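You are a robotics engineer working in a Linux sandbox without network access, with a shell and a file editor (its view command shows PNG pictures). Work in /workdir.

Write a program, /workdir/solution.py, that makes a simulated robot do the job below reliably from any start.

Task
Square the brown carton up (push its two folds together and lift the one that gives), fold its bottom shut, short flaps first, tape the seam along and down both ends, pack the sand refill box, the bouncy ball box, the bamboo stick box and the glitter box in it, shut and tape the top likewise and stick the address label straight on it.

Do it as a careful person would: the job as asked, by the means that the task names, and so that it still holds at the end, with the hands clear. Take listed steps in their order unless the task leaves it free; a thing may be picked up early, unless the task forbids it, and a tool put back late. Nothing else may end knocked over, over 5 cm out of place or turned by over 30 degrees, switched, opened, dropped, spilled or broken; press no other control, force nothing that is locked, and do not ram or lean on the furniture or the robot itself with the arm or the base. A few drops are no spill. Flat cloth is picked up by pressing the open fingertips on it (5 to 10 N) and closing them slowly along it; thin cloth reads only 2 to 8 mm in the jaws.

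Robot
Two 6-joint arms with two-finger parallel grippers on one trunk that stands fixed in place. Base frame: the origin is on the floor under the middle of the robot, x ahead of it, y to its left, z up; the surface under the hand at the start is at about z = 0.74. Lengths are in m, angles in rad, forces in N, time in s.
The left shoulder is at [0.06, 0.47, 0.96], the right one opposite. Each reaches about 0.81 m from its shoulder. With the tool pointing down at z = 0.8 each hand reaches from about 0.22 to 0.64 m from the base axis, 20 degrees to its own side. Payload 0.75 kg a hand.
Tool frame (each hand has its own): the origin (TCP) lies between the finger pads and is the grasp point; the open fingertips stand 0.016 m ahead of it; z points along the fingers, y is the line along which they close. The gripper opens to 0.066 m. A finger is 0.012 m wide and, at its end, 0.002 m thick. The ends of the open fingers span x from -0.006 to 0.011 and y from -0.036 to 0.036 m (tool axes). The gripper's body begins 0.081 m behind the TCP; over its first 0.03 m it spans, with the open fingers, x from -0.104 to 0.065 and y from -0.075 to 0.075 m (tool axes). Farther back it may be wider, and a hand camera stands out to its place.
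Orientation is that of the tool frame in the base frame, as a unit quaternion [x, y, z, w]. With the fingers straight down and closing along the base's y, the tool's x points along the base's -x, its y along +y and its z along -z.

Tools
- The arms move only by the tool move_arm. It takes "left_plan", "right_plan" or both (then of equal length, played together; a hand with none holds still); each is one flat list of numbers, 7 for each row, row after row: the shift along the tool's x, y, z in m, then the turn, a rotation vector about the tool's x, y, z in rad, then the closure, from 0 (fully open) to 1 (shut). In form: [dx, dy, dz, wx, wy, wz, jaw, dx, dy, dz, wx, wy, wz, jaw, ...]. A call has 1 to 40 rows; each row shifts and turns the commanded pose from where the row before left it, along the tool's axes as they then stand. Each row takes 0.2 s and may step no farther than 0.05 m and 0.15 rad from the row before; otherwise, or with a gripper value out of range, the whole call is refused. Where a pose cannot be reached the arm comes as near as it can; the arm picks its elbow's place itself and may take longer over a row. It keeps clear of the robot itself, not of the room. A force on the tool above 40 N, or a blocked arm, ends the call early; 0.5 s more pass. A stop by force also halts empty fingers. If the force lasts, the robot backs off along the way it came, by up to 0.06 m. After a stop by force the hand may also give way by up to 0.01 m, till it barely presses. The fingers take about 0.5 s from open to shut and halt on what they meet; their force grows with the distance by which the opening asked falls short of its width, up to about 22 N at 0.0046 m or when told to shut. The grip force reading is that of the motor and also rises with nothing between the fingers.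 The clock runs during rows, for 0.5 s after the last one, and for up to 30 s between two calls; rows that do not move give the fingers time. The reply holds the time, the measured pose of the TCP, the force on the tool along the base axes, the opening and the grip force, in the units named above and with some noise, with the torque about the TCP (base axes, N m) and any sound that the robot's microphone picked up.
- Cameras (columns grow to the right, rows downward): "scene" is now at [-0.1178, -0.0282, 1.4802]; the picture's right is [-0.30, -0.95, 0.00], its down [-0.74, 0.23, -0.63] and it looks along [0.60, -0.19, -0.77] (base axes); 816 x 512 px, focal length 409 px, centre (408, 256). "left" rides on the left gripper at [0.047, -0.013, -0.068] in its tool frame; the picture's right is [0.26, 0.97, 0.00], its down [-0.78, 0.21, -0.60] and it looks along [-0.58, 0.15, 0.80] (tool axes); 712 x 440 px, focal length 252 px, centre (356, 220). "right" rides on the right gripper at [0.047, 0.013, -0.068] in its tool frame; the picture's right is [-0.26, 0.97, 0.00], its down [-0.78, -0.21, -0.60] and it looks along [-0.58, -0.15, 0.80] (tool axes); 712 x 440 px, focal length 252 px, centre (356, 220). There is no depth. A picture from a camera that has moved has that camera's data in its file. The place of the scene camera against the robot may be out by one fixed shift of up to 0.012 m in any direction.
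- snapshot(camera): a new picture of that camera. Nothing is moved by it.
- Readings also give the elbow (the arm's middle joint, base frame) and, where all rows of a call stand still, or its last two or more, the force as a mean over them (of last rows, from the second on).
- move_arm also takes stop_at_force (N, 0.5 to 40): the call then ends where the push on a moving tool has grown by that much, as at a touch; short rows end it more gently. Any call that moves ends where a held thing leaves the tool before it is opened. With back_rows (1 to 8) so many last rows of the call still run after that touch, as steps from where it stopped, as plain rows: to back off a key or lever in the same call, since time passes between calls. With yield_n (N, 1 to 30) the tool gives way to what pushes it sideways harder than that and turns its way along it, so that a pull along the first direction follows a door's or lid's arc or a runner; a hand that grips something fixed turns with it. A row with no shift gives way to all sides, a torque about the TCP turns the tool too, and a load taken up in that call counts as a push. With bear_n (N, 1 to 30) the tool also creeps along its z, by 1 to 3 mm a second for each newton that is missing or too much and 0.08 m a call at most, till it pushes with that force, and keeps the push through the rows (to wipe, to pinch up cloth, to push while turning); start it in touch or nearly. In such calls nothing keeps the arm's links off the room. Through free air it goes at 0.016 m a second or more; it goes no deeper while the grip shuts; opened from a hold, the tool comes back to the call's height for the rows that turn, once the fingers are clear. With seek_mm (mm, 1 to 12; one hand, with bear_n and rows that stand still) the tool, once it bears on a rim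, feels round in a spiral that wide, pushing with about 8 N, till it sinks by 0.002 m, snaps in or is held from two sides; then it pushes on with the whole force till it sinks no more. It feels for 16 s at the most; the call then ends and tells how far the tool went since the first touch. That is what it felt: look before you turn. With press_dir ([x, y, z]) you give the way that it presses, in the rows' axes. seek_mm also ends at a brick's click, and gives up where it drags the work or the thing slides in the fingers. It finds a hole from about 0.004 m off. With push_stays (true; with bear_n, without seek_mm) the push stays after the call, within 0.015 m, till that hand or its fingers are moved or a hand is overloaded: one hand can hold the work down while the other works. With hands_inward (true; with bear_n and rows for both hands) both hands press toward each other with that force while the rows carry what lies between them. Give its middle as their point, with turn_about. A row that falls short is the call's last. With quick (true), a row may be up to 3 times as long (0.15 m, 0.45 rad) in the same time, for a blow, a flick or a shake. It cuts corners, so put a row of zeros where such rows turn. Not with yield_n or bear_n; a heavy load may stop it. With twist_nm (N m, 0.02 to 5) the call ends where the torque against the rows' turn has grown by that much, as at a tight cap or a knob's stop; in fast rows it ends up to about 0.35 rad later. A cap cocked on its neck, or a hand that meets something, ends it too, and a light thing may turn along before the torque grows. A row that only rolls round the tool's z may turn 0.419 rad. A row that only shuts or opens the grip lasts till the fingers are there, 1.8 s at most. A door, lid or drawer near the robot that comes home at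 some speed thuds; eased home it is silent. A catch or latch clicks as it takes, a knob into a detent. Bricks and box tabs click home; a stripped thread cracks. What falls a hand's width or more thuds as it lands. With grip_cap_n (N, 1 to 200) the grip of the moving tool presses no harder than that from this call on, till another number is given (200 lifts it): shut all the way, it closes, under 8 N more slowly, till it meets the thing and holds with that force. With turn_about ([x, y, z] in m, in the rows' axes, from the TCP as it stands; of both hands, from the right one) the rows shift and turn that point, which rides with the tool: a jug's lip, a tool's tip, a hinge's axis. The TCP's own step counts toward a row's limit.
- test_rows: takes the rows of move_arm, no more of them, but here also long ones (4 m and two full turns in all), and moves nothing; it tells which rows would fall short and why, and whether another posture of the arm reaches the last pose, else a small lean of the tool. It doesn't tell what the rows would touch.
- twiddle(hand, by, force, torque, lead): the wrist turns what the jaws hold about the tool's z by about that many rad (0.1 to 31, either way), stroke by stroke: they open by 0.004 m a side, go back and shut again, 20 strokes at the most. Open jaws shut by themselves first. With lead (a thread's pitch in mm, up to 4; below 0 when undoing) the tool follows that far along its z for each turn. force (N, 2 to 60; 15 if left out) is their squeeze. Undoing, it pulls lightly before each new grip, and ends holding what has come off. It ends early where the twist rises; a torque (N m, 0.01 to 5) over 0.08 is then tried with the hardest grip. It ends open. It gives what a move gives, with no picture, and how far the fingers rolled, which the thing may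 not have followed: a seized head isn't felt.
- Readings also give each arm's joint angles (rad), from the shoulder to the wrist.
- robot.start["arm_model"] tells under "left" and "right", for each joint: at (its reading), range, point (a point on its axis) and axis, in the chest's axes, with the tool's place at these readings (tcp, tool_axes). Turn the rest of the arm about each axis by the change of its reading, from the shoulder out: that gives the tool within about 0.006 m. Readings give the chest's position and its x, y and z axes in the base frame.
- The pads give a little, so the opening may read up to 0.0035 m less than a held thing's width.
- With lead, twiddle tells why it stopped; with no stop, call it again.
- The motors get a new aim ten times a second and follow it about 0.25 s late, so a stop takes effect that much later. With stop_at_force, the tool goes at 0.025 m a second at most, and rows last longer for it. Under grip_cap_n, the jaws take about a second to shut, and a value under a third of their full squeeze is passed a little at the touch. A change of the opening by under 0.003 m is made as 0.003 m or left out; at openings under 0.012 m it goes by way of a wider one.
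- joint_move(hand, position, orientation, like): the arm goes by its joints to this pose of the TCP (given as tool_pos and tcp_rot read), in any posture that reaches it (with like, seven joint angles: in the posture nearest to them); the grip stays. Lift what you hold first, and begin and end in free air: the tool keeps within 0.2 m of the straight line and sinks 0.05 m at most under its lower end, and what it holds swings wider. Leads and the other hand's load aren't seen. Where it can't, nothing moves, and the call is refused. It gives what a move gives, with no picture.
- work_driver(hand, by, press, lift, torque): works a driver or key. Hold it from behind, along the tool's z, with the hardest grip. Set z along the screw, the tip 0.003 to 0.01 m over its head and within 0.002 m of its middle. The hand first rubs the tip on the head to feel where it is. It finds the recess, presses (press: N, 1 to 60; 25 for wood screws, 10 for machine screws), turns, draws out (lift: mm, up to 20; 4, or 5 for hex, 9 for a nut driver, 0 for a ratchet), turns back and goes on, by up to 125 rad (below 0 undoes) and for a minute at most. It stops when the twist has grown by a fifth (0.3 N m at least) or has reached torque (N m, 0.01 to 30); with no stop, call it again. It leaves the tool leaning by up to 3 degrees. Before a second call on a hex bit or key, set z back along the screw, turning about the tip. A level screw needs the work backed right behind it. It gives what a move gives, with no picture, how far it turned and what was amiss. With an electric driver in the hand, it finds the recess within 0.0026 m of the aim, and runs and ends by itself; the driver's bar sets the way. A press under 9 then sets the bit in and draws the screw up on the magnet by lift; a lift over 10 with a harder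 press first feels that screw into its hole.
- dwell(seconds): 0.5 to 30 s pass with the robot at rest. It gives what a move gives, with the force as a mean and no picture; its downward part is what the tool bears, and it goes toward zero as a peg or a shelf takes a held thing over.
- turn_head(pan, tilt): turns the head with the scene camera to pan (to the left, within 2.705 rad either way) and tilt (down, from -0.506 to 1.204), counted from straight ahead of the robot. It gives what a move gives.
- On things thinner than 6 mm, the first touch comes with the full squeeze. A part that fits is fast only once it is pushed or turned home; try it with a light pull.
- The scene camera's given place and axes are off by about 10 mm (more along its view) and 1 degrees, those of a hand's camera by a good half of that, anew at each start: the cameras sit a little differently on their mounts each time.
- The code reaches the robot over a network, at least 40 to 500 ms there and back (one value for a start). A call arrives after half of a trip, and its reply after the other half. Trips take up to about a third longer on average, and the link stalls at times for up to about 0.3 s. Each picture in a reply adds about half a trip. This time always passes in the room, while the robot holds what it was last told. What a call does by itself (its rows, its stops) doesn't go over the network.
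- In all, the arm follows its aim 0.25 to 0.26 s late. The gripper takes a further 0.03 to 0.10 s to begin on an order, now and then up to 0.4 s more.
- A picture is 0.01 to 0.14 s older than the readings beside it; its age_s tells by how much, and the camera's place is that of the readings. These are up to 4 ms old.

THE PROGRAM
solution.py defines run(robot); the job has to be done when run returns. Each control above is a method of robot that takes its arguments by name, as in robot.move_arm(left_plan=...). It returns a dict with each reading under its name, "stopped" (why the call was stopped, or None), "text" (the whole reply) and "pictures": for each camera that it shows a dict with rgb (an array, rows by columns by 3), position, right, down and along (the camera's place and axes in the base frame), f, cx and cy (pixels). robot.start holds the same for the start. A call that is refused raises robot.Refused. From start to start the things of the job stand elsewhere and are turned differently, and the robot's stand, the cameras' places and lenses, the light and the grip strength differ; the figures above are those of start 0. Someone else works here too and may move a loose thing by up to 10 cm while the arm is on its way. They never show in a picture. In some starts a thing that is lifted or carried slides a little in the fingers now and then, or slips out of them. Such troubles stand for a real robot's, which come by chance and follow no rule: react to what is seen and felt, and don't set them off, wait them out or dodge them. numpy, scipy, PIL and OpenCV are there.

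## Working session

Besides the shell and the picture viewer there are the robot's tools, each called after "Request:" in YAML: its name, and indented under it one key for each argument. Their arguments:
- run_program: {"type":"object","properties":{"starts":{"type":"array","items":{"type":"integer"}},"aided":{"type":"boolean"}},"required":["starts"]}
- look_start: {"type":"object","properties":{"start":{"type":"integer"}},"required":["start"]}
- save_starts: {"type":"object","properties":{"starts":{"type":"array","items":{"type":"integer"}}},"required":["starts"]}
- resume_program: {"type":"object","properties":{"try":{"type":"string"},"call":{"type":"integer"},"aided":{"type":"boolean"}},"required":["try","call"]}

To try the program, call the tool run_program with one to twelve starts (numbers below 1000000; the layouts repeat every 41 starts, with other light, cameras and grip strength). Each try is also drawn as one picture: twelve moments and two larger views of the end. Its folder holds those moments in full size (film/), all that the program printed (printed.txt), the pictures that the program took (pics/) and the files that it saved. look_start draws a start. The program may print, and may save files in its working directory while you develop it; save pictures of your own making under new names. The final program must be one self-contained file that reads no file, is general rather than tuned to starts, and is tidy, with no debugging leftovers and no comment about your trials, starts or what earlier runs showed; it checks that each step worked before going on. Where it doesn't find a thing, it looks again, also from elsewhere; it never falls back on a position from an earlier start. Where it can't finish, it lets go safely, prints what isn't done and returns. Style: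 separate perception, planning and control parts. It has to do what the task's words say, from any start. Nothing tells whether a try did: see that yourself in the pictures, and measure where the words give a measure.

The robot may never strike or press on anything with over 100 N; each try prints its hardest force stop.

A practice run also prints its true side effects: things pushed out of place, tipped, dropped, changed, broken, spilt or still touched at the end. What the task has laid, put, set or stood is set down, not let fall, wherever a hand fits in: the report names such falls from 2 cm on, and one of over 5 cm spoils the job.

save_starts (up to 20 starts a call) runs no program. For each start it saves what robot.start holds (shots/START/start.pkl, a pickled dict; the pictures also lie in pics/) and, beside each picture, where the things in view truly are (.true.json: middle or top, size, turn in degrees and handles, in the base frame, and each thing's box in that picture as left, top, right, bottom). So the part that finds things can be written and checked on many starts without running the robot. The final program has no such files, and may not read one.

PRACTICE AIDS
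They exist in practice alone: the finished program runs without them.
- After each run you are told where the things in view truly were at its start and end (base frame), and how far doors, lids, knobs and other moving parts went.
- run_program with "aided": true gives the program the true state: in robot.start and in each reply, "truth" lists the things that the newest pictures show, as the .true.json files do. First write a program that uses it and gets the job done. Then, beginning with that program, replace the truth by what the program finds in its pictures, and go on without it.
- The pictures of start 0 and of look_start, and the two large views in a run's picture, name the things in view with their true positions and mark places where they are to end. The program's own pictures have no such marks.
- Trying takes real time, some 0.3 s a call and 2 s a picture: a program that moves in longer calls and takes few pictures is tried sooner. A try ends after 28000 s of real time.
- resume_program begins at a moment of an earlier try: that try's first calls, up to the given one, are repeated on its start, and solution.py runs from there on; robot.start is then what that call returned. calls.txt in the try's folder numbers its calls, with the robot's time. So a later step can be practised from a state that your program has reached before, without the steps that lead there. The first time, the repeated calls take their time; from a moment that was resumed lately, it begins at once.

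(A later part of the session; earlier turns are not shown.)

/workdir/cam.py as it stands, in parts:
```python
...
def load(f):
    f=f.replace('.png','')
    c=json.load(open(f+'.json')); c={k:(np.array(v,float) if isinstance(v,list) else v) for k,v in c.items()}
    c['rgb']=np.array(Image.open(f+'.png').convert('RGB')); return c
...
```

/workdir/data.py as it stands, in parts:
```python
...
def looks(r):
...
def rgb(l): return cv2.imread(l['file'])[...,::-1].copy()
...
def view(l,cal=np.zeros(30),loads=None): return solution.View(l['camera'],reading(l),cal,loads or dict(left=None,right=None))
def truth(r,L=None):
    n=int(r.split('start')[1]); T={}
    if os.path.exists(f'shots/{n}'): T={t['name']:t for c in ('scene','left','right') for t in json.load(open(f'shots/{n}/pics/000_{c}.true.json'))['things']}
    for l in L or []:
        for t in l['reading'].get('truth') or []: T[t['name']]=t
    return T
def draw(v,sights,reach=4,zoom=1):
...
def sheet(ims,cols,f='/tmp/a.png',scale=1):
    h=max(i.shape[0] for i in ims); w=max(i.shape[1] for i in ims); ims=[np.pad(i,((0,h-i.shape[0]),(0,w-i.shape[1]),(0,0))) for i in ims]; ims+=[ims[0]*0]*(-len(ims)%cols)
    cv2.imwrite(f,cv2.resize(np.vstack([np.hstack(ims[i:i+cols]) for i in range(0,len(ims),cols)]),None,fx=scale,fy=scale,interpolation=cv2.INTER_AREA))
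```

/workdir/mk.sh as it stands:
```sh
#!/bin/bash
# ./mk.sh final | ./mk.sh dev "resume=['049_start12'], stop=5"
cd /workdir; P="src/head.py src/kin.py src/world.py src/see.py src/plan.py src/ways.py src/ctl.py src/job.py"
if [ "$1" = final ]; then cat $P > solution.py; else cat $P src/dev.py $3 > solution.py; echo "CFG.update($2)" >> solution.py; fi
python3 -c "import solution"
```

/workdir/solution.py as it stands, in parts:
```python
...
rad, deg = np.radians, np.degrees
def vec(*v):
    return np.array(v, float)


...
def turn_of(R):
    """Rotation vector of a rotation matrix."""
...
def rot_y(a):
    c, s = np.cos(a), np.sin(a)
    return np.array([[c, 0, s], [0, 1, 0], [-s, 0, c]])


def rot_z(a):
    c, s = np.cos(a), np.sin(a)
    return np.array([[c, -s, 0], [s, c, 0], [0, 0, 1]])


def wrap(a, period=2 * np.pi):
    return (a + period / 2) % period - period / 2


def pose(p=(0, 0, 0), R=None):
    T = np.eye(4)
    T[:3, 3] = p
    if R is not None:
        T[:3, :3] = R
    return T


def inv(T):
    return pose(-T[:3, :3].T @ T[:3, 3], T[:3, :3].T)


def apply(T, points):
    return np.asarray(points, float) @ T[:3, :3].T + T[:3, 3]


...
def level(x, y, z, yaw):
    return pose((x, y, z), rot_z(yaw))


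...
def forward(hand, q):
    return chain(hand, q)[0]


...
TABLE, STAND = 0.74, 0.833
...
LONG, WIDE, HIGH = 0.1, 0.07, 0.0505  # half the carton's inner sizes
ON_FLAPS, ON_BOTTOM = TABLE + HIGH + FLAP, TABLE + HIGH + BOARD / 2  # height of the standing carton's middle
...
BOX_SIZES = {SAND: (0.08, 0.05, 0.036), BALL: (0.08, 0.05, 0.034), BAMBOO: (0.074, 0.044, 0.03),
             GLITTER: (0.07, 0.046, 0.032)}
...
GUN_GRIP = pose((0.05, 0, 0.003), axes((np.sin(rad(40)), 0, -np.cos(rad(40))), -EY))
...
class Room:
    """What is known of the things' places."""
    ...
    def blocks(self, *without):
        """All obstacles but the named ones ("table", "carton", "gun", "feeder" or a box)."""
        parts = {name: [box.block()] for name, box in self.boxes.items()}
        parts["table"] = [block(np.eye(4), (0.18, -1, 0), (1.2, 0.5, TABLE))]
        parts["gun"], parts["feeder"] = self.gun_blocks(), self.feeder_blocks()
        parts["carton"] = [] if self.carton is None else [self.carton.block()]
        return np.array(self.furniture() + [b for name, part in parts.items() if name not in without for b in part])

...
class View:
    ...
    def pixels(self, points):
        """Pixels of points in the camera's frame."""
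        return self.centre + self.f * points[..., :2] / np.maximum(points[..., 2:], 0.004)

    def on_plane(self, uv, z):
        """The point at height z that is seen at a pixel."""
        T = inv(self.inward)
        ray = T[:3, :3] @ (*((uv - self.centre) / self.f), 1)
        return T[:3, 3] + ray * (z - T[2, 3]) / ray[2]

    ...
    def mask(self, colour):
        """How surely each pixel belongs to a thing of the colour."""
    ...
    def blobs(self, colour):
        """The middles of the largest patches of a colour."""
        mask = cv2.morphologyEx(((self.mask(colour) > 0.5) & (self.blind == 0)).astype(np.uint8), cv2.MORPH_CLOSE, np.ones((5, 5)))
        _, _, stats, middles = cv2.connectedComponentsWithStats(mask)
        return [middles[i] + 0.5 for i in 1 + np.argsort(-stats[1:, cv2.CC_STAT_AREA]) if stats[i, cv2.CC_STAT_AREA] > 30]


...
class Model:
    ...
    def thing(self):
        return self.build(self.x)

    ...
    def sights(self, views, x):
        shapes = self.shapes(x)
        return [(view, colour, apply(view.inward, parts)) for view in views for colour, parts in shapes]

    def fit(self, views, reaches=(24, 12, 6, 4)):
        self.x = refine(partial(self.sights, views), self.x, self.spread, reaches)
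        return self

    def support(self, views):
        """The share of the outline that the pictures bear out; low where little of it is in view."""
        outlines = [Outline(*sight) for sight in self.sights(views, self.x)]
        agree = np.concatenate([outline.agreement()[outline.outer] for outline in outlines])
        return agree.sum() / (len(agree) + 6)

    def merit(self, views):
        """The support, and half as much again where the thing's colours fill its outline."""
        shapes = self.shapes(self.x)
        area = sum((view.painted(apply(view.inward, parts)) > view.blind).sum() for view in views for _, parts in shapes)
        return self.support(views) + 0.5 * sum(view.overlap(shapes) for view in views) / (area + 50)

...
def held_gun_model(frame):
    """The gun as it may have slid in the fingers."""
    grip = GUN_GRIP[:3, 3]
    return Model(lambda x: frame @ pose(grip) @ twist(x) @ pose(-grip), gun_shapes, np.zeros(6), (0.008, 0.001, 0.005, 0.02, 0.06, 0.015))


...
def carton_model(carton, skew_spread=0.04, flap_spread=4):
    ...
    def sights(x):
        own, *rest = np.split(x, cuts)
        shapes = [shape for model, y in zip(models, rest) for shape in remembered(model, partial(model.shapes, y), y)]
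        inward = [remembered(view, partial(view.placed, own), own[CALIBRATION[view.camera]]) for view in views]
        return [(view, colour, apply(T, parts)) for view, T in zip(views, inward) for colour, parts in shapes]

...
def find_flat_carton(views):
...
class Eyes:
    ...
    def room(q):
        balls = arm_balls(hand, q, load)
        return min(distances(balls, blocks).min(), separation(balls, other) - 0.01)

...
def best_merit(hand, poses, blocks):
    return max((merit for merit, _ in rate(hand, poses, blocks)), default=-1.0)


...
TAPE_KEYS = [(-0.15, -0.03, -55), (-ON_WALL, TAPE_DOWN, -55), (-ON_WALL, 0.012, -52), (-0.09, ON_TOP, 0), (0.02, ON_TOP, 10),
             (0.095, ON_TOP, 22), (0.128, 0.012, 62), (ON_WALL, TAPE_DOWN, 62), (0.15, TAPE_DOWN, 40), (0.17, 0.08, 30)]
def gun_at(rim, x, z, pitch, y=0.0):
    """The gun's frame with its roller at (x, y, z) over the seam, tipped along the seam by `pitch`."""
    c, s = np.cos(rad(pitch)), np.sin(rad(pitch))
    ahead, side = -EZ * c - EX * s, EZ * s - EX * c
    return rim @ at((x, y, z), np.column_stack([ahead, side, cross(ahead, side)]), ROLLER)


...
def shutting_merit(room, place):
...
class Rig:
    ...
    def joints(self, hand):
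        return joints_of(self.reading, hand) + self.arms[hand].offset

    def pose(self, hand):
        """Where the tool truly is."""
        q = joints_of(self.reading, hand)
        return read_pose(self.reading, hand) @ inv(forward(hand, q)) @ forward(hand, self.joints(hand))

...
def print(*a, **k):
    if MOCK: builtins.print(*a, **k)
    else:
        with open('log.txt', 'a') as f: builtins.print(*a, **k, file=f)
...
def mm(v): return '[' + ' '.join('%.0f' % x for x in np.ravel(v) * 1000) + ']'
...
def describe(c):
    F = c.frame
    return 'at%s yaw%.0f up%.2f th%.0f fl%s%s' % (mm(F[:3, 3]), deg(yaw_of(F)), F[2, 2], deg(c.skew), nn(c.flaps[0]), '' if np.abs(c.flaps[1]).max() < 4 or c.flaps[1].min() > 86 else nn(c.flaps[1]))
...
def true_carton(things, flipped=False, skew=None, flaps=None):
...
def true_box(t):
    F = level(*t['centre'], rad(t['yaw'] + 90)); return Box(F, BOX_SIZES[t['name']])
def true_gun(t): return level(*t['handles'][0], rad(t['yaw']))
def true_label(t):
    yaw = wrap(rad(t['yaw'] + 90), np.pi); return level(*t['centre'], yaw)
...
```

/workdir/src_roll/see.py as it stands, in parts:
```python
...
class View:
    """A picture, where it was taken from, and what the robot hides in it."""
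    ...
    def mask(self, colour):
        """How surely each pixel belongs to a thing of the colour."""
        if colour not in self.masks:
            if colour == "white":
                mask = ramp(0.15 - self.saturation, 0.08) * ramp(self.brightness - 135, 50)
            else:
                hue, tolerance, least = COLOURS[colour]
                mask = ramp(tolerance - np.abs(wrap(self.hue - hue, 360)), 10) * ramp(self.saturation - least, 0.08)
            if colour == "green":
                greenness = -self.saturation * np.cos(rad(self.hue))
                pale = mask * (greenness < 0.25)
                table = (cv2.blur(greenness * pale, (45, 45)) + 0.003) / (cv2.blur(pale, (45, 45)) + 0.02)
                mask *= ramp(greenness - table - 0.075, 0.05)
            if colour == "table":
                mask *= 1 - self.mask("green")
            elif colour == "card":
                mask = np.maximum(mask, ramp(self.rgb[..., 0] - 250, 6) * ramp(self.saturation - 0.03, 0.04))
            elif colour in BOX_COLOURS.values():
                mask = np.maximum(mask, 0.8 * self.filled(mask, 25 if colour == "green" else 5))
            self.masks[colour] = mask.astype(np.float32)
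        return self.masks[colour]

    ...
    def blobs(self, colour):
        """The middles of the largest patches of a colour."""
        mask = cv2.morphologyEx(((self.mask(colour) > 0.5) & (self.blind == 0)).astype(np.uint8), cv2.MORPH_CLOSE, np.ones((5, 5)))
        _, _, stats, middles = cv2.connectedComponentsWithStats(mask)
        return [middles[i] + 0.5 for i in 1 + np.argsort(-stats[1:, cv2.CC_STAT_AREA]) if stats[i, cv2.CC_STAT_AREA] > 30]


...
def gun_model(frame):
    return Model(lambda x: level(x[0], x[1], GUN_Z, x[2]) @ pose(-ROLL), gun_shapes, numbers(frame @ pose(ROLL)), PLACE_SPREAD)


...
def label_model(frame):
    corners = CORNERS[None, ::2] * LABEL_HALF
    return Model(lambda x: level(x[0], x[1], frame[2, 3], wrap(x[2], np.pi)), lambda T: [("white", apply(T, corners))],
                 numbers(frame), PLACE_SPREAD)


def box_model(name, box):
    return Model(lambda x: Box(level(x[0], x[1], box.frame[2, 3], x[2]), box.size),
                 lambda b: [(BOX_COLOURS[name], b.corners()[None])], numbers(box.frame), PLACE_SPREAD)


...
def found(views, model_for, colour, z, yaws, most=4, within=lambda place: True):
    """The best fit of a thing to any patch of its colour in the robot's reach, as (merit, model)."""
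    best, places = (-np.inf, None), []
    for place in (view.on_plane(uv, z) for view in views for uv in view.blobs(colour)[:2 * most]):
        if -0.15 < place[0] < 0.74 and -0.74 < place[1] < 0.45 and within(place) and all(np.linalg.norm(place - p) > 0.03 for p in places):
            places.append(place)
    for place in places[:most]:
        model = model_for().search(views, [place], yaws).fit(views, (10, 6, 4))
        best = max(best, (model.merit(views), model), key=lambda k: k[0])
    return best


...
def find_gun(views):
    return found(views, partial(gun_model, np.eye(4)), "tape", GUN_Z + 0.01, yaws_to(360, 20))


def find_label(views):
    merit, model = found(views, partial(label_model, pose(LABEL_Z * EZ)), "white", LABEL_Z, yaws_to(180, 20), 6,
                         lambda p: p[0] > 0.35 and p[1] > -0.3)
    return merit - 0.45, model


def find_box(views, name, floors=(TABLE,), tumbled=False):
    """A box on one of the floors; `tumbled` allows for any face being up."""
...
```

```bash
cd /workdir && cat q3.py; cat > r1.py <<'EOF'
import pickle,numpy as np,solution as S
from solution import *
D=pickle.load(open('runs/060_start0/states.pkl','rb')); d=pickle.loads(D[6]['state']); room=Room(); room.__dict__.update(d['room'])
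c=room.carton; builtins.print(describe(c))
B=room.blocks('carton','gun','table')
for z in (ON_FLAPS,ON_BOTTOM):
  for x,y in ((0.39,-0.11),(0.37,-0.11),(0.41,-0.11),(0.39,-0.13),(0.39,-0.15),(0.39,-0.09),(0.37,-0.14),(0.41,-0.14)):
    builtins.print(z,x,y,' '.join('%d:%5.2f/%5.2f'%(a,best_merit('right',[gun_at(level(x,y,z+HIGH,rad(a)),*k)@GUN_GRIP for k in TAPE_KEYS],B),shutting_merit(room,level(x,y,z,rad(a)))) for a in range(120,156,5)))
EOF
python3 r1.py
```

```text
from lay import *
def why(hand,poses,blocks):
    run=through(poses,0.04,0.16); out=[]
    for q in postures(hand,poses[0]):
        way=follow(hand,run,q)
        if way is None: out.append('cannot follow'); continue
        b=np.array([arm_balls(hand,q) for q in way]); b[:,FINGERTIPS,3]-=0.012
        D=np.array([distances(b.reshape(-1,4),blocks[i:i+1]) for i in range(len(blocks))]); i,k=np.unravel_index(D.argmin(),D.shape)
        W=np.array(way); out.append('ease %.2f (q3 %.2f q5 %.2f lo%d %.2f hi%d %.2f) dist %.3f block %d ball %d'%(ease(way),W[:,2].min(),abs(W[:,4]).min(),(W-JOINT_LOW).min(0).argmin()+1,(W-JOINT_LOW).min(),(JOINT_HIGH-W).min(0).argmin()+1,(JOINT_HIGH-W).min(),D.min(),i,k%b.shape[1]))
    return out
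if __name__=='__main__':
    room=room_of(0); room.carton=None
    room.boxes={n:Box(lifted(p,s[2]/2),s) for (n,s),p in zip(BOX_SIZES.items(),PARKING)}
    for n,b in room.boxes.items():
        for g,h in box_grips(b,(-14,)): print(n,why('right',[lifted(b.frame@g,0.07),b.frame@g],room.blocks(n,'table')))
at[396 -104 860] yaw144 up1.00 th90 fl[82 47 84 37]
0.8605 0.39 -0.11 120:-1.00/-1.00 125:-1.00/-1.00 130: 0.49/ 0.49 135: 0.96/ 0.90 140: 0.30/ 0.30 145:-0.93/-0.93 150:-1.00/-1.00 155:-1.00/-1.00
0.8605 0.37 -0.11 120:-1.00/-1.00 125:-1.00/-1.00 130: 0.50/ 0.50 135: 0.96/ 0.96 140: 1.00/ 0.89 145: 0.05/ 0.05 150:-1.00/-1.00 155:-1.00/-1.00
0.8605 0.41 -0.11 120:-1.00/-1.00 125:-1.00/-1.00 130: 0.46/ 0.25 135: 0.67/ 0.53 140:-0.68/-0.68 145:-1.00/-1.00 150:-1.00/-1.00 155:-1.00/-1.00
0.8605 0.39 -0.13 120:-1.00/-1.00 125: 0.33/-1.00 130: 0.84/ 0.30 135: 1.00/ 0.74 140: 0.30/ 0.30 145:-0.93/-0.93 150:-1.00/-1.00 155:-1.00/-1.00
0.8605 0.39 -0.15 120: 0.13/-1.00 125: 0.72/-1.00 130: 1.00/-1.00 135: 1.00/ 0.42 140: 0.30/ 0.30 145:-0.93/-0.93 150:-1.00/-1.00 155:-1.00/-1.00
0.8605 0.39 -0.09 120:-1.00/-1.00 125:-1.00/-1.00 130:-0.05/-0.05 135: 0.64/ 0.64 140: 0.30/ 0.30 145:-0.93/-0.93 150:-1.00/-1.00 155:-1.00/-1.00
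0.8605 0.37 -0.14 120:-1.00/-1.00 125: 0.56/-0.13 130: 0.99/ 0.50 135: 1.00/ 0.87 140: 1.00/ 1.00 145: 0.05/ 0.05 150:-1.00/-1.00 155:-1.00/-1.00
0.8605 0.41 -0.14 120:-1.00/-1.00 125: 0.51/-1.00 130: 0.97/-1.00 135: 0.67/ 0.21 140:-0.68/-0.68 145:-1.00/-1.00 150:-1.00/-1.00 155:-1.00/-1.00
0.79225 0.39 -0.11 120:-1.00/-1.00 125: 0.19/ 0.19 130: 0.89/ 0.67 135: 0.56/ 0.56 140:-0.37/-0.37 145:-1.61/-1.61 150:-1.00/-1.00 155:-1.00/-1.00
0.79225 0.37 -0.11 120:-1.00/-1.00 125: 0.15/ 0.15 130: 0.86/ 0.67 135: 0.56/ 0.15 140: 0.24/-0.36 145:-0.63/-0.63 150:-1.00/-1.00 155:-1.00/-1.00
0.79225 0.41 -0.11 120:-1.00/-1.00 125: 0.20/-1.00 130: 0.91/ 0.41 135:-0.00/-0.00 140:-1.35/-1.35 145:-1.00/-1.00 150:-1.00/-1.00 155:-1.00/-1.00
0.79225 0.39 -0.13 120:-0.23/-0.23 125: 0.69/-1.00 130: 0.73/ 0.46 135: 0.24/ 0.24 140:-0.37/-0.37 145:-1.61/-1.61 150:-1.00/-1.00 155:-1.00/-1.00
0.79225 0.39 -0.15 120: 0.49/-1.00 125: 0.93/-1.00 130: 0.27/-1.00 135: 0.24/ 0.24 140:-0.37/-0.37 145:-1.61/-1.61 150:-1.00/-1.00 155:-1.00/-1.00
0.79225 0.39 -0.09 120:-1.00/-1.00 125:-1.00/-1.00 130: 0.48/ 0.48 135: 0.98/ 0.67 140:-0.37/-0.37 145:-1.61/-1.61 150:-1.00/-1.00 155:-1.00/-1.00
0.79225 0.37 -0.14 120: 0.20/-1.00 125: 0.87/ 0.12 130: 0.44/ 0.44 135: 0.24/ 0.15 140: 0.23/-0.22 145:-0.63/-0.63 150:-1.00/-1.00 155:-1.00/-1.00
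0.79225 0.41 -0.14 120: 0.20/-1.00 125: 0.89/-1.00 130: 0.53/-1.00 135:-0.00/-0.00 140:-1.35/-1.35 145:-1.00/-1.00 150:-1.00/-1.00 155:-1.00/-1.00
```

```bash
cd /workdir && cat p4.py; ls runs/059_start20/pics; cat runs/059_start20/log.txt
```

```text
import sys,time
from data import *
from solution import *
from builtins import print
def views():
    for n in (0,1,8,14,22,28): L=looks(f'056_start{n}'); yield n,view(L[0]),truth(f'056_start{n}',L)
    for n in range(31) if len(sys.argv)>1 else ():
        yield n,View('scene',pickle.load(open(f'shots/{n}/start.pkl','rb')),np.zeros(30),dict(left=None,right=None)),truth(f'x_start{n}')
bad=[]
for n,v,T in views():
    t0=time.time(); out=[]; S=[]
    def rep(k,r,true,period):
        m,M=r
        if M is None: out.append(k+' none'); return
        S.extend(M.sights([v],M.x))
        if true is None: out.append(f'{k} {m:.2f}'); return
        e=M.x-true.x; ok=np.linalg.norm(e[:2])<0.04 and abs(wrap(e[2],period))<0.12; out.append(f"{k} {m:.2f}"+('' if ok else f' BAD{mm(e[:2])}{deg(wrap(e[2],period)):.0f}'))
    flat=Carton.lying_on(level(0,0,TABLE,0),rad(2))
    r=found([v],lambda:carton_model(flat,0.005),'card',TABLE,rad(np.arange(0,180,15))); tc=carton_model(true_carton(T.values())); rep('C',r,tc,np.pi)
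    M=r[1]; y=tc.x[2]+wrap(M.x[2]-tc.x[2],np.pi); out.append('slot %.2f/%.2f'%tuple(slot_darkness(v,M.build(np.r_[M.x[:2],y+a,M.x[3]]).ground()) for a in (0,np.pi)))
    r=found([v],lambda:gun_model(np.eye(4)),'tape',GUN_Z+0.01,rad(np.arange(0,360,20))); rep('G',r,gun_model(true_gun(T['red tape gun'])) if 'red tape gun' in T else None,2*np.pi)
    if r[1]:
        for c,p in r[1].shapes(r[1].x): v.blind|=v.painted(apply(v.inward,p))
    rep('L',found([v],lambda:label_model(pose(LABEL_Z*EZ)),'white',LABEL_Z,rad(np.arange(0,180,20)),8),label_model(true_label(T['address label'])),np.pi)
    for b,s in BOX_SIZES.items(): rep(b[:2],found([v],lambda:box_model(b,Box(pose((TABLE+s[2]/2)*EZ),s)),BOX_COLOURS[b],TABLE+0.02,rad(np.arange(0,180,20))),box_model(b,true_box(T[b])) if b in T else None,np.pi)
    print(n,*out,mm(table_bounds(v)),T.get('carton leaflet',{}).get('centre',''),'%.1fs'%(time.time()-t0))
    if any('BAD' in o or 'none' in o for o in out): bad.append(draw(v,S)[40:400,130:700])
if bad: sheet(bad[:9],3)
000_left.json
000_left.png
000_right.json
000_right.png
000_scene.json
000_scene.png
003_scene.json
003_scene.png
005_scene.json
005_scene.png
007_scene.json
007_scene.png
009_scene.json
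009_scene.png
## 0 look round: t0 call 0 pics 0 real 0
!! TROUBLE t9 look round the carton and the gun and the label and the sand refill box and the bouncy ball box and the bamboo stick box and the glitter box cannot be found ['look_round:1749', 'survey:2389', 'survey:824']
```

```bash
cd /workdir && cat > r2.py <<'EOF'
from data import *
from solution import *
from builtins import print
L=looks('059_start20'); v=view(L[0]); T=truth('059_start20',L)
m,M=find_flat_carton([v]); tc=carton_model(true_carton(T.values())); print(m,M.x,tc.x,[v.on_plane(u,TABLE).round(2) for u in v.blobs('card')[:8]])
tc.fit([v]); print(tc.x,tc.merit([v]),tc.support([v]))
sheet([draw(v,M.sights([v],M.x)+tc.sights([v],tc.x)),cv2.cvtColor((v.mask('card')*255).astype(np.uint8),cv2.COLOR_GRAY2BGR)],1)
uv=v.pixels(apply(v.inward,[tc.x[0],tc.x[1],TABLE])).astype(int); print(v.rgb[uv[1],uv[0]],v.hue[uv[1],uv[0]],v.saturation[uv[1],uv[0]])
EOF
python3 r2.py
```

```text
0.21621894552685572 [ 0.477 -0.244  0.811  0.033] [ 0.379 -0.144  0.051  0.035] [array([0.93, 0.05, 0.74]), array([ 0.56, -0.43,  0.74]), array([ 0.86, -0.17,  0.74]), array([ 0.98, -0.03,  0.74]), array([0.5 , 0.75, 0.74]), array([0.82, 0.03, 0.74]), array([ 1.18, -0.32,  0.74]), array([0.99, 0.08, 0.74])]
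[ 0.383 -0.123  0.04   0.008] 1.3156361430543155 0.8186666666666667
[230.738 181.053 124.201] -56.88263 0.42708296
```

View /tmp/a.png

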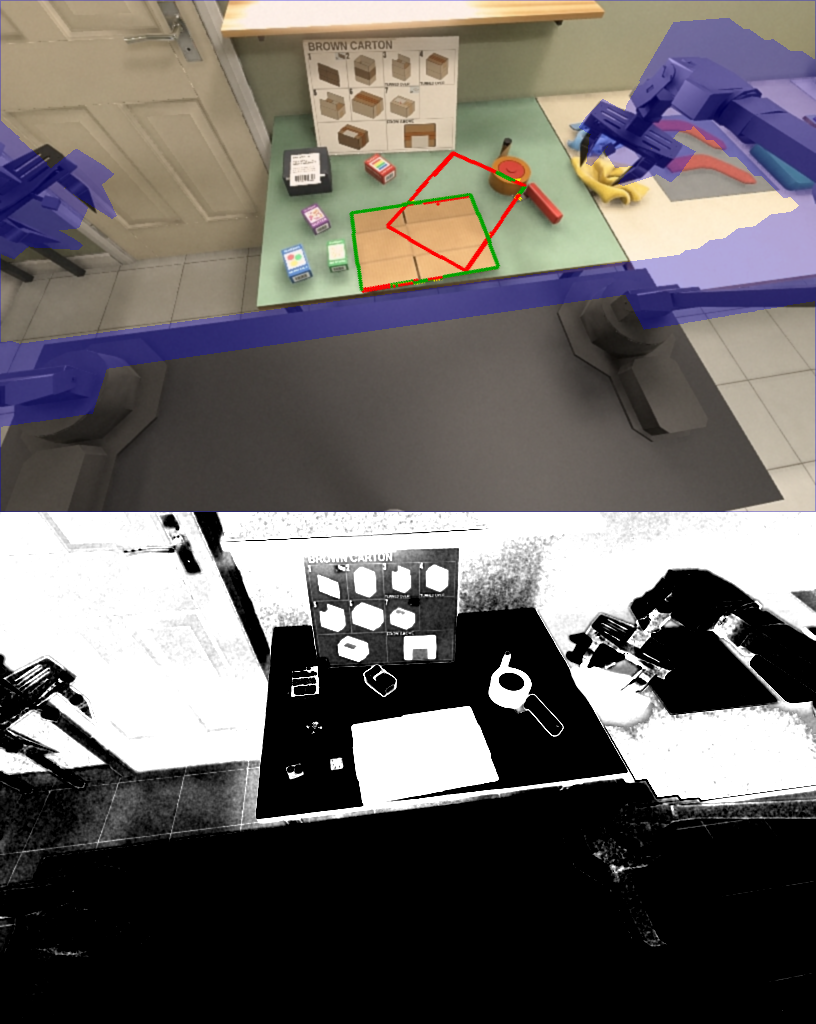

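```bash
cd /workdir && python3 - <<'EOF'
p='src/see.py'; s=open(p).read()
s=s.replace('''        _, _, stats, middles = cv2.connectedComponentsWithStats(mask)
        return [middles''','''        if colour == "card":
            mask = cv2.morphologyEx(mask, cv2.MORPH_OPEN, np.ones((17, 17)))
        _, _, stats, middles = cv2.connectedComponentsWithStats(mask)
        return [middles''')
s=s.replace("for uv in view.blobs(colour)[:2 * most]):","for uv in view.blobs(colour)[:3 * most]):")
open(p,'w').write(s)
EOF
./mk.sh dev "resume=None"; cat > r3.py <<'EOF'
import sys,time
from data import *
from solution import *
from builtins import print
def views():
    for r in sys.argv[1:]:
        if r=='all':
            for n in range(31): yield n,View('scene',pickle.load(open(f'shots/{n}/start.pkl','rb')),np.zeros(30),dict(left=None,right=None)),truth(f'x_start{n}')
        else: L=looks(r); yield r,view(L[0]),truth(r,L)
bad=[]
for n,v,T in views():
    out=[]; S=[]
    def rep(k,r,true,period):
        m,M=r
        if M is None: out.append(k+' none'); return
        S.extend(M.sights([v],M.x))
        if true is None: out.append(f'{k} {m:.2f}'); return
        e=M.x-true.x; ok=np.linalg.norm(e[:2])<0.045 and abs(wrap(e[2],period))<0.12; out.append(f"{k} {m:.2f}"+('' if ok else f' BAD{mm(e[:2])}{deg(wrap(e[2],period)):.0f}'))
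    rep('C',find_flat_carton([v]),carton_model(true_carton(T.values())),2*np.pi)
    if isinstance(n,str):
        rep('G',find_gun([v]),gun_model(true_gun(T['red tape gun'])) if 'red tape gun' in T else None,2*np.pi)
        rep('L',find_label([v]),label_model(true_label(T['address label'])),np.pi)
        for b,s in BOX_SIZES.items(): rep(b[:2],find_box([v],b),box_model(b,true_box(T[b])) if b in T else None,np.pi)
    print(n,*out,end=' | ' if isinstance(n,int) else '\n')
    if any('BAD' in o or 'none' in o for o in out): bad.append(draw(v,S)[40:400,130:700])
if bad: sheet(bad[:9],3)
EOF
python3 r3.py 059_start20 059_start0 059_start22 all
```

```text
059_start20 C 1.33 G 1.24 L 0.93 sa 1.04 bo 0.71 ba 0.94 gl 0.82
059_start0 C 1.42 BAD[81 -194]-7 G 1.27 L 0.91 sa 1.23 BAD[342 149]86 bo 1.24 BAD[457 121]69 ba 1.19 BAD[219 -50]64 gl 0.97 BAD[392 7]-15
059_start22 C 1.04 BAD[-10 -105]-0 G 1.21 L 0.90 sa 1.26 BAD[335 186]66 bo 1.01 BAD[445 113]-40 ba 1.03 BAD[233 91]-8 gl 0.83 BAD[342 9]-1
0 C 1.42 | 1 C 1.34 | 2 C 1.39 | 3 C 1.30 | 4 C 1.32 | 5 C 0.98 | 6 C 1.10 | 7 C 1.30 | 8 C 1.24 | 9 C 1.42 | 10 C 1.32 | 11 C 1.27 | 12 C 1.32 | 13 C 1.31 | 14 C 1.39 | 15 C 1.28 | 16 C 1.27 | 17 C 1.32 | 18 C 1.42 | 19 C 1.39 | 20 C 1.36 | 21 C 1.20 | 22 C 1.09 | 23 C 1.33 | 24 C 1.38 | 25 C 1.42 | 26 C 1.29 | 27 C 0.93 BAD[-11 -68]89 | 28 C 1.28 | 29 C 1.34 | 30 C 1.06 | 
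```

```bash
cd /workdir && cat > r4.py <<'EOF'
from data import *
from solution import *
from builtins import print
L=looks('060_start0'); D=pickle.load(open('runs/060_start0/states.pkl','rb')); d=pickle.loads(D[6]['state']); cal=d['eyes']['calibration']
for l in L[-3:]:
    g=[t for t in l['reading']['truth'] if t['name']=='red tape gun']; print(l['camera'],l['tag'][-3:],g and {k:v for k,v in g[0].items() if k not in('box',)})
l=L[-1]; v=view(l,cal); q=v.joints['right']+cal[12:18]; tool=forward('right',q); G=tool@inv(GUN_GRIP); print(G)
M=held_gun_model(G); a=draw(v,M.sights([v],M.x)); M.fit([v]); print(M.x,M.support([v])); b=draw(v,M.sights([v],M.x))
l=L[-2]; v2=view(l,cal); M2=gun_model(l['room']['gun']).fit([v2]); print(M2.thing())
sheet([a,b,draw(v2,M2.sights([v2],M2.x)),cv2.resize(cv2.imread('runs/060_start0/film/'+sorted(os.listdir('runs/060_start0/film'))[-1]),(712,440))],2)
EOF
python3 r4.py
```

```text
scene ['views_of', 'view', 'view'] {'name': 'red tape gun', 'centre': [0.454, -0.495, 0.769], 'size': [0.307, 0.125, 0.058], 'yaw': 11.0, 'tilt': 0, 'foot_top_z': [0.74, 0.798], 'handles': [[0.365, -0.529, 0.769]]}
right ['views_of', 'view', 'view'] {'name': 'red tape gun', 'centre': [0.454, -0.495, 0.769], 'size': [0.307, 0.125, 0.058], 'yaw': 11.0, 'tilt': 0, 'foot_top_z': [0.74, 0.798], 'handles': [[0.365, -0.529, 0.769]]}
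right ['grip_on_gun', 'view', 'view'] {'name': 'red tape gun', 'centre': [0.45, -0.497, 0.793], 'size': [0.307, 0.125, 0.058], 'yaw': 11.0, 'tilt': 10, 'foot_top_z': [0.739, 0.847], 'handles': [[0.363, -0.532, 0.808]]}
[[ 0.981 -0.192  0.023  0.36 ]
 [ 0.192  0.981  0.    -0.53 ]
 [-0.022  0.004  1.     0.798]
 [ 0.     0.     0.     1.   ]]
[ 0.005 -0.    -0.002 -0.003  0.027 -0.001] 0.38
[[ 0.98  -0.197  0.     0.365]
 [ 0.197  0.98   0.    -0.528]
 [ 0.     0.     1.     0.769]
 [ 0.     0.     0.     1.   ]]
```

View /tmp/a.png

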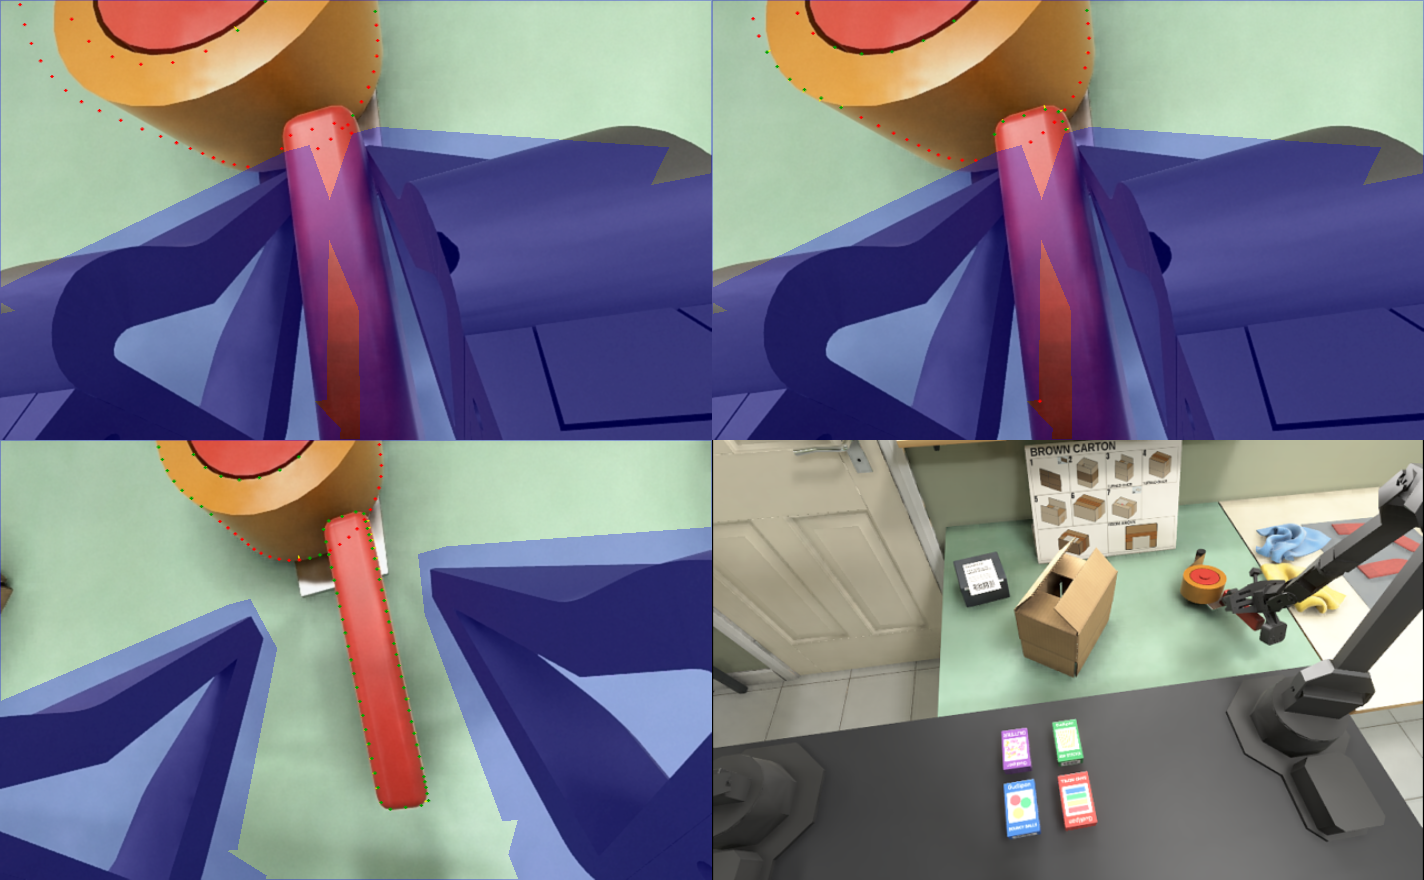

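```bash
cd /workdir && grep -H "gun in hand" runs/*/log.txt | cut -c1-160; grep -H -i "tilt\|droop" runs/03[3-9]*/log.txt | cut -c1-220 | head -40; ls runs | tr '\n' ' '
```

```text
runs/051_start12/log.txt:   gun in hand [-1 1 -0] [-1 -1 0]
runs/055_start12/log.txt:   gun in hand [2 -0 2] [2 -1 3]
runs/060_start0/log.txt:   gun in hand: roller [4 -0 -8] turn [-0 2 -0] o22 true centre/handle off [-3 -2 -1][-2 -3 10]
runs/037_start12/log.txt:t390 [{'name': 'label feeder', 'centre': [0.634, 0.13, 0.777], 'size': [0.12, 0.118, 0.075], 'yaw': -90.0, 'tilt': 0}, {'name': 'carton leaflet', 'centre': [0.797, -0.18, 0.873], 'size': [0.42, 0
runs/037_start12/log.txt:t392 [{'name': 'label feeder', 'centre': [0.634, 0.13, 0.777], 'size': [0.12, 0.118, 0.075], 'yaw': -90.0, 'tilt': 0}] Bb90 Lb90 Rb90 Fb90 [([0.326, -0.126, 0.861], -44.0)]
runs/037_start12/log.txt:t393 [{'name': 'label feeder', 'centre': [0.634, 0.13, 0.777], 'size': [0.12, 0.118, 0.075], 'yaw': -90.0, 'tilt': 0}, {'name': 'carton leaflet', 'centre': [0.797, -0.18, 0.873], 'size': [0.42, 0
runs/037_start12/log.txt:t395 [{'name': 'label feeder', 'centre': [0.634, 0.13, 0.777], 'size': [0.12, 0.118, 0.075], 'yaw': -90.0, 'tilt': 0}, {'name': 'carton leaflet', 'centre': [0.797, -0.18, 0.873], 'size': [0.42, 0
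003_start1 004_start12 005_start12 006_start12 007_start12 008_start12 008_start21 008_start24 009_start12 009_start21 009_start24 010_start12 011_start12 012_start12 012_start21 012_start24 013_start12 014_start12 015_start12 016_start12 017_start12 018_start12 019_start12 020_start12 020_start21 020_start24 021_start12 021_start21 021_start24 022_start12 022_start24 023_start12 023_start21 024_start12 025_start12 026_start12 027_start12 028_start12 029_start12 030_start12 031_start12 032_start12 033_start12 034_start12 035_start12 036_start12 037_start12 038_start12 039_start12 040_start12 041_start12 042_start12 043_start12 044_start12 045_start12 046_start12 047_start12 048_start12 049_start12 049_start21 049_start24 050_start12 050_start21 050_start24 051_start12 052_start12 053_start12 054_start12 055_start12 056_start0 056_start1 056_start14 056_start22 056_start28 056_start8 057_start8 058_start8 059_start0 059_start1 059_start20 059_start22 059_start28 059_start8 060_start0 
```

```bash
cd /workdir && for r in 033 034 035 036; do echo == $r; cut -c1-260 runs/${r}_start12/log.txt | head -24; done; grep -n "gungrasp" -A12 old/src1/xlib.py | head -40
```

```text
== 033
resume at 306.5 306.4
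t306 carton [378 -73 861] x [ 0.  0. -1.] y [-0.71  0.7  -0.  ] th 90 Bb38 Fb49 Ft1 Lb87 Lt4 Rb86 n 10 err 1
0.0218 gun centre err [  2.   0. -10.] handle [ 3. -0.  7.] roller [ 608. -491.  837.]
gun centre err [ 3.  2. -8.] handle [4. 2. 9.] roller [ 480. -173.  865.]
t340 carton [376 -74 861] x [ 0.  0. -1.] y [-0.72  0.7   0.  ] th 90 Bb88 Fb88 Ft1 Lb90 Lt4 Rb90 n 9 err 1
    l[332 -39 926]F[ 2 -3 13] r[ 543 -209 1045]F[ 8  2 -6]
t342 [] Lb90 Fb90 Bb90 Rb90 [([0.326, -0.126, 0.861], -44.0)]
   roller [-119.    1.  -49.] F [ -8. -14.  -3.] Fl [-3.  0. 13.] [ 2.  2. -7.] [4. 2. 8.]
t343 [] Lb90 Fb90 Bb90 Rb90 [([0.326, -0.126, 0.861], -44.0)]
   roller [-116.    2.  -50.] F [-10. -14.  -2.] Fl [-3.  0. 13.] [ 3.  2. -8.] [4. 2. 8.]
t345 [] Lb90 Fb90 Bb90 Rb90 [([0.326, -0.126, 0.861], -44.0)]
   roller [-115.    4.  -28.] F [ -1.  -1. -12.] Fl [-2.  0. 12.] [ 2.  2. -8.] [3. 2. 8.]
t347 [] Lb90 Fb90 Bb90 Rb90 [([0.326, -0.126, 0.861], -44.0)]
   roller [-115.    3.   -7.] F [ -3.   0. -12.] Fl [-1. -0. 14.] [ 2.  2. -8.] [3. 2. 9.]
t351 [] Lb90 Fb90 Bb90 Rb90 [([0.326, -0.126, 0.861], -44.0)]
   roller [-99.  -2.  12.] F [ -9. -14.   6.] Fl [-1. -1. 14.] [ 2.  3. -7.] [4. 1. 8.]
t353 [] Lb90 Fb90 Bb90 Rb90 [([0.326, -0.126, 0.861], -44.0)]
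   roller [-47.  -5.  17.] F [ -1. -14.   4.] Fl [-1. -0. 14.] [ 4.  0. -7.] [5. 2. 9.]
t356 [] Lb90 Fb90 Bb90 Rb90 [([0.326, -0.126, 0.861], -44.0)]
   roller [-5. -5. 17.] F [-4. 12. -4.] Fl [-1. -0. 13.] [ 4.  1. -7.] [5. 2. 9.]
t357 [] Lb90 Fb53 Bb90 Rb90 [([0.326, -0.126, 0.861], -44.0)]
   roller [-5. -5. 17.] F [-5. 10. -4.] Fl [-8.  5. -6.] [ 4.  1. -7.] [5. 2. 9.]
== 034
resume at 306.5 306.4
variant 40 0.035 -0.006 0.0218 [ 0. -1. -0.] [ 1.  1. -0.] 32.3
  2cm [ 1. -1. -3.] [ 1. -0.  2.] 4 [  6.6   0.2 -15.5] [-0.05, -0.04, 0.0]
  8cm [ 2. -0. -8.] [ 4. -1.  7.] 12 [  0.2  -5.4 -10. ] [-0.01, 0.09, 0.12] [ 0.589 -1.697  0.15 ]
  2 s [ 3. -1. -7.] [ 5. -1.  8.] 11
variant 40 0.05 -0.006 0.022 [0. 0. 1.] [ 1. -0.  1.] 32.1
  2cm [ 2.  0. -1.] [ 2. -0.  4.] 5 [  7.6  -1.  -14.7] [-0.03, -0.04, 0.04]
  8cm [ 3. -0. -5.] [ 5. -1. 11.] 11 [-1.3 -4.7 -9.2] [-0.01, 0.06, 0.11] [ 0.428 -1.438  0.573]
  2 s [ 4. -0. -4.] [ 6. -1. 11.] 11
variant 40 0.05 0.002 0.0218 [ 1.  0. -0.] [ 2. -1. -0.] 32.7
  2cm [2. 0. 0.] [ 2. -1.  1.] 2 [  6.6  -2.3 -16.2] [-0.06, 0.04, 0.1]
  8cm [ 1. -0.  0.] [ 2. -1.  1.] 3 [-0.6 -3.4 -7.5] [0.05, 0.1, 0.05] [ 0.406 -1.407  0.866]
  2 s [ 2. -0.  1.] [ 2. -2.  2.] 2
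variant 40 0.05 -0.012 0.0218 [7. 1. 1.] [ 8. -1.  0.] 32.0
  2cm [ 9. -0. -1.] [10. -1.  4.] 4 [  6.8  -0.1 -15.3] [-0.04, -0.08, -0.04]
  8cm [10.  0. -3.] [11. -1.  6.] 8 [ -1.8  -3.2 -10.6] [0.0, 0.07, 0.04] [-0.234 -1.91   1.   ]
  2 s [11.  0. -2.] [12. -1.  7.] 8
variant 30 0.052 -0.006 0.0218 [5. 0. 3.] [5. 1. 2.] 31.9
  2cm [ 6.  1. -1.] [6. 0. 6.] 5 [ 10.3  -1.2 -11.2] [0.04, 0.01, 0.03]
  8cm [ 8. -0. -1.] [ 8. -1. 10.] 7 [  0.4   3.1 -10.6] [-0.18, 0.02, -0.09] [ 1.042 -0.884  0.675]
  2 s [9. 1. 1.] [10. -1. 11.] 7
variant 44 0.05 -0.002 0.022 [2. 0. 1.] [ 2. -2.  0.] 32.1
  2cm [ 4.  0. -1.] [ 4. -1.  5.] 5 [  7.    0.1 -16.1] [-0.1, -0.07, 0.0]
  8cm [ 4.  0. -5.] [ 6. -1.  9.] 10 [ -0.7  -1.9 -11.7] [-0.09, 0.06, 0.03] [ 0.227 -1.595  0.399]
== 035
resume at 306.5 306.4
t306 carton [378 -73 861] x [ 0.  0. -1.] y [-0.71  0.7  -0.  ] th 90 Bb38 Fb49 Ft1 Lb87 Lt4 Rb86 n 11 err 1
== 036
resume at 306.5 306.4
t306 carton [378 -73 861] x [ 0.  0. -1.] y [-0.71  0.7  -0.  ] th 90 Bb38 Fb49 Ft1 Lb87 Lt4 Rb86 n 11 err 1
0.0218 gun centre err [ 0. -0. -2.] handle [-0. -0.  1.] roller [ 613. -489.  837.]
gun centre err [-1.  2. -1.] handle [-0.  2.  4.] roller [ 475. -174.  863.]
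t340 carton [376 -74 861] x [ 0.  0. -1.] y [-0.72  0.7  -0.  ] th 90 Bb90 Fb90 Ft1 Lb90 Lt4 Rb90 n 9 err 1
    l[332 -36 925]F[ 1 -3 14] r[ 532 -215 1029]F[ 4  2 -9]
t342 [] Lb90 Fb90 Bb90 Rb90 [([0.326, -0.126, 0.861], -44.0)]
   roller [-121.    7.  -45.] F [ -8. -14.  -4.] Fl [-2.  1. 14.] [-0.  2. -0.] [0. 2. 4.]
t343 [] Lb90 Bb90 Fb90 Rb90 [([0.326, -0.126, 0.861], -44.0)]
   roller [-115.    6.  -44.] F [ -9. -14.  -3.] Fl [-1.  1. 15.] [-1.  2. -1.] [1. 2. 5.]
t345 [] Lb90 Bb90 Fb90 Rb90 [([0.326, -0.126, 0.861], -44.0)]
   roller [-115.    8.  -22.] F [ -2.  -1. -13.] Fl [-2.  1. 16.] [-0.  2. -1.] [0. 2. 4.]
t346 [] Lb90 Bb90 Fb90 Rb90 [([0.326, -0.126, 0.861], -44.0)]
   roller [-115.   10.   -3.] F [ -3.  -1. -11.] Fl [-0.  0. 13.] [ 0.  2. -1.] [1. 2. 4.]
t350 [] Lb90 Bb90 Fb90 Rb90 [([0.326, -0.126, 0.861], -44.0)]
   roller [-80.   5.  14.] F [ -4. -13.   3.] Fl [ 0. -0. 14.] [-1.  1. -0.] [0. 2. 5.]
t353 [] Lb90 Bb90 Fb90 Rb90 [([0.326, -0.126, 0.861], -44.0)]
   roller [-50.   4.  14.] F [ -2. -12.   0.] Fl [-0.  1. 14.] [-0.  1. -1.] [-0.  2.  4.]
t356 [] Lb90 Bb90 Fb90 Rb90 [([0.326, -0.126, 0.861], -44.0)]
['heard: rip']
   roller [-12.   2.  14.] F [-3. 11. -7.] Fl [-0. -0. 14.] [-0.  1. -0.] [0. 2. 5.]
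t357 [] Lb90 Bb90 Fb90 Rb90 [([0.326, -0.126, 0.861], -44.0)]
['heard: rip']
   roller [-12.   2.  14.] F [-2.  8. -6.] Fl [-10.   6.  -5.] [-0.  1.  0.] [0. 3. 5.]
68:def gungrasp(t=40,along=0.05,flip=-1): return pose([along,0,0.003],axes([np.sin(rad(t)),0,-np.cos(rad(t))],[0,flip,0]))
69-def takegun(a,H):
70-    T=gunframe(a)@H
71-    a.set_jaw('right',1); a.swing(right=shifted(T,[0,0,0.1])); a.go(right=shifted(T,[0,0,0.04])); a.settle('right')
72-    a.go(right=T); a.settle('right'); a.grip(right=0); a.go(right=shifted(T,[0,0,0.08]),shift=0.02); return T
73-def gunat(p,s,pitch,up=EZ):
74-    s=unit(s); c,n=np.cos(rad(pitch)),np.sin(rad(pitch)); x=-up*c-s*n; y=-s*c+up*n
75-    R=np.column_stack([x,y,np.cross(x,y)]); return pose(np.asarray(p,float)-R@ROLLER,R)
76-def gunerr(a,H):
77-    g=a.thing('red tape gun'); G=a.pose('right')@inv(H)
78-    return 'gun centre err',np.round(G[:3,:3].T@(g['centre']-apply(G,[0.0938,0.0169,0]))*1000),'handle',np.round(G[:3,:3].T@(g['handles'][0]-G[:3,3])*1000),'roller',np.round(apply(G,ROLLER)*1000)
79-CAM={'left':pose([0.047,-0.013,-0.068],np.array([[0.26,0.97,0],[-0.78,0.21,-0.6],[-0.58,0.15,0.8]]).T),'right':pose([0.047,0.013,-0.068],np.array([[-0.26,0.97,0],[-0.78,-0.21,-0.6],[-0.58,-0.15,0.8]]).T)}
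80-for h in CAM: CAM[h][:3,:3]=turn(turn_of(CAM[h][:3,:3]))
--
250:    T=pose([0.379,-0.478,0.769],rot_z(rad(5)))@gungrasp()
251-    a.travel(bl,right=max(postures('right',shifted(T,[0,0,0.08]),0.0),key=lambda q:q[4])); a.go(right=shifted(T,[0,0,0.015])); a.go(right=shifted(T,[0,0,0.001]),shift=0.005)
252-    a.grip(right=0.05); a.go(right=T@pose([0,0,-0.07])); a.arms['right'].load=None
253-def flip(a,B,to,psi2,bl):
254-    S=rim(B); A0=S@pose([0,0,-0.0505-0.033]); A1=pose([*to,0.74+0.0575+0.033+0.001],rot_z(rad(psi2))); a.set_jaw('left',1); a.set_jaw('right',1)
255-    sd={'left':1,'right':-1}; grab={'left':-0.005,'right':-0.014}
256-    def frame(s,way):
257-        F=blend(A0,A1,np.clip((s-0.15)/0.7,0,1)); z=np.interp(s,[0,0.15,0.4,0.6,0.85,1],[A0[2,3],A0[2,3]+0.04,0.905,0.905,A1[2,3]+0.04,A1[2,3]]); F[2,3]=z
258-        return F@pose(R=rot_x(way*np.pi*np.clip((s-0.1)/0.8,0,1)))
259-    def hold(h,s,way,fl,out):
260-        b=rad(np.interp(s,[0.15,0.85],[22,-22])); z=-sd[h]*EX*np.cos(b)-EZ*np.sin(b)
261-        return frame(s,way)@at([sd[h]*(0.1035+out+0.006*abs(np.sin(b))),0,0],axes(z,fl*EY))
262-    ss=np.linspace(0,1,45); best=[]
```

```bash
cd /workdir && python3 - <<'EOF'
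import cv2,glob
f=sorted(glob.glob('runs/060_start0/film/*'))[-1]; a=cv2.imread(f); print(a.shape)
h,w=a.shape[:2]; a=cv2.resize(a[int(h*.22):int(h*.52),int(w*.62):int(w*.92)],None,fx=5,fy=5,interpolation=cv2.INTER_CUBIC); cv2.imwrite('/tmp/a.png',a)
EOF
```

```text
(400, 640, 3)
```

View /tmp/a.png

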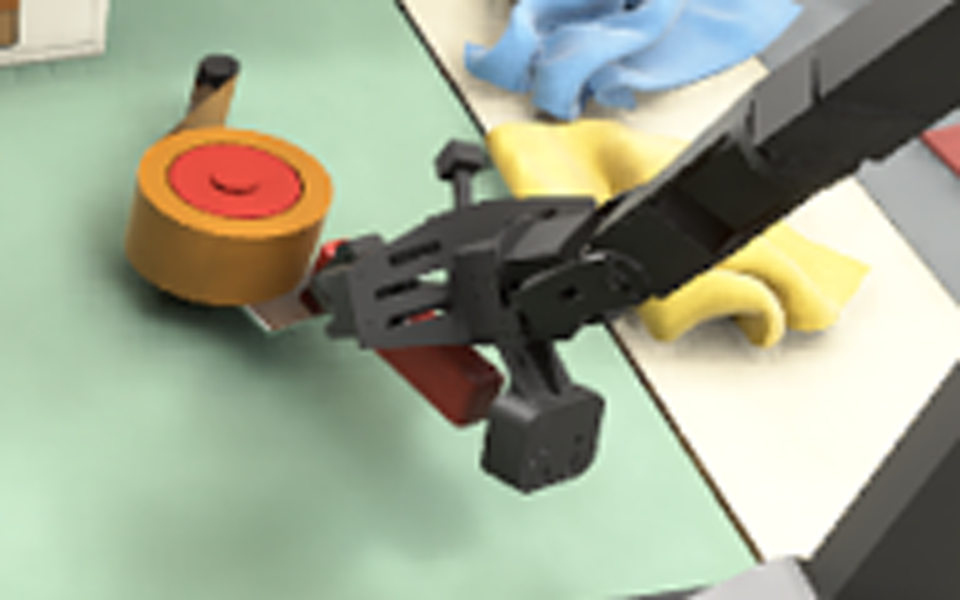

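```bash
cd /workdir && cat > r4.py <<'EOF'
from data import *
from solution import *
from builtins import print
L=looks('060_start0'); D=pickle.load(open('runs/060_start0/states.pkl','rb')); d=pickle.loads(D[6]['state']); cal=d['eyes']['calibration']
l=L[-1]; v=view(l,cal); q=v.joints['right']+cal[12:18]; tool=forward('right',q); G=tool@inv(GUN_GRIP); print(l['reading']['right_grasp_force'])
T=pose([0.363,-0.532,0.808],rot_z(rad(11))@rot_y(rad(10))); E=inv(G@pose(GUN_GRIP[:3,3]))@T@pose(GUN_GRIP[:3,3]); xt=np.r_[E[:3,3],turn_of(E[:3,:3])]; print('true',xt)
M=held_gun_model(G); ims=[draw(v,M.sights([v],xt))[:260,:500]]
for a in (0,0.08,0.16,0.24):
    M=held_gun_model(G); M.x[4]=a; M.spread=vec(0.005,0.001,0.004,0.015,0.1,0.015); M.fit([v],(30,16,8,4)); print(a,M.x,M.support([v]),M.merit([v])); ims.append(draw(v,M.sights([v],M.x))[:260,:500])
l=L[-2]; v2=view(l,cal); M2=gun_model(l['room']['gun']).fit([v2]); ims.append(draw(v2,M2.sights([v2],M2.x))[:260,:500])
sheet(ims,2,scale=1.5)
EOF
python3 r4.py
```

```text
21.7
true [ 0.003 -0.003  0.002 -0.004  0.152 -0.002]
0 [ 0.003 -0.     0.001 -0.002  0.096 -0.002] 0.4897959183673469 0.7921590330056634
0.08 [ 0.003 -0.     0.002 -0.001  0.119 -0.001] 0.5 0.8018669506014544
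0.16 [ 0.002 -0.     0.003  0.001  0.137 -0.001] 0.4897959183673469 0.7908504177436866
0.24 [ 0.002 -0.     0.004  0.002  0.153  0.   ] 0.49019607843137253 0.7893228718159863
```

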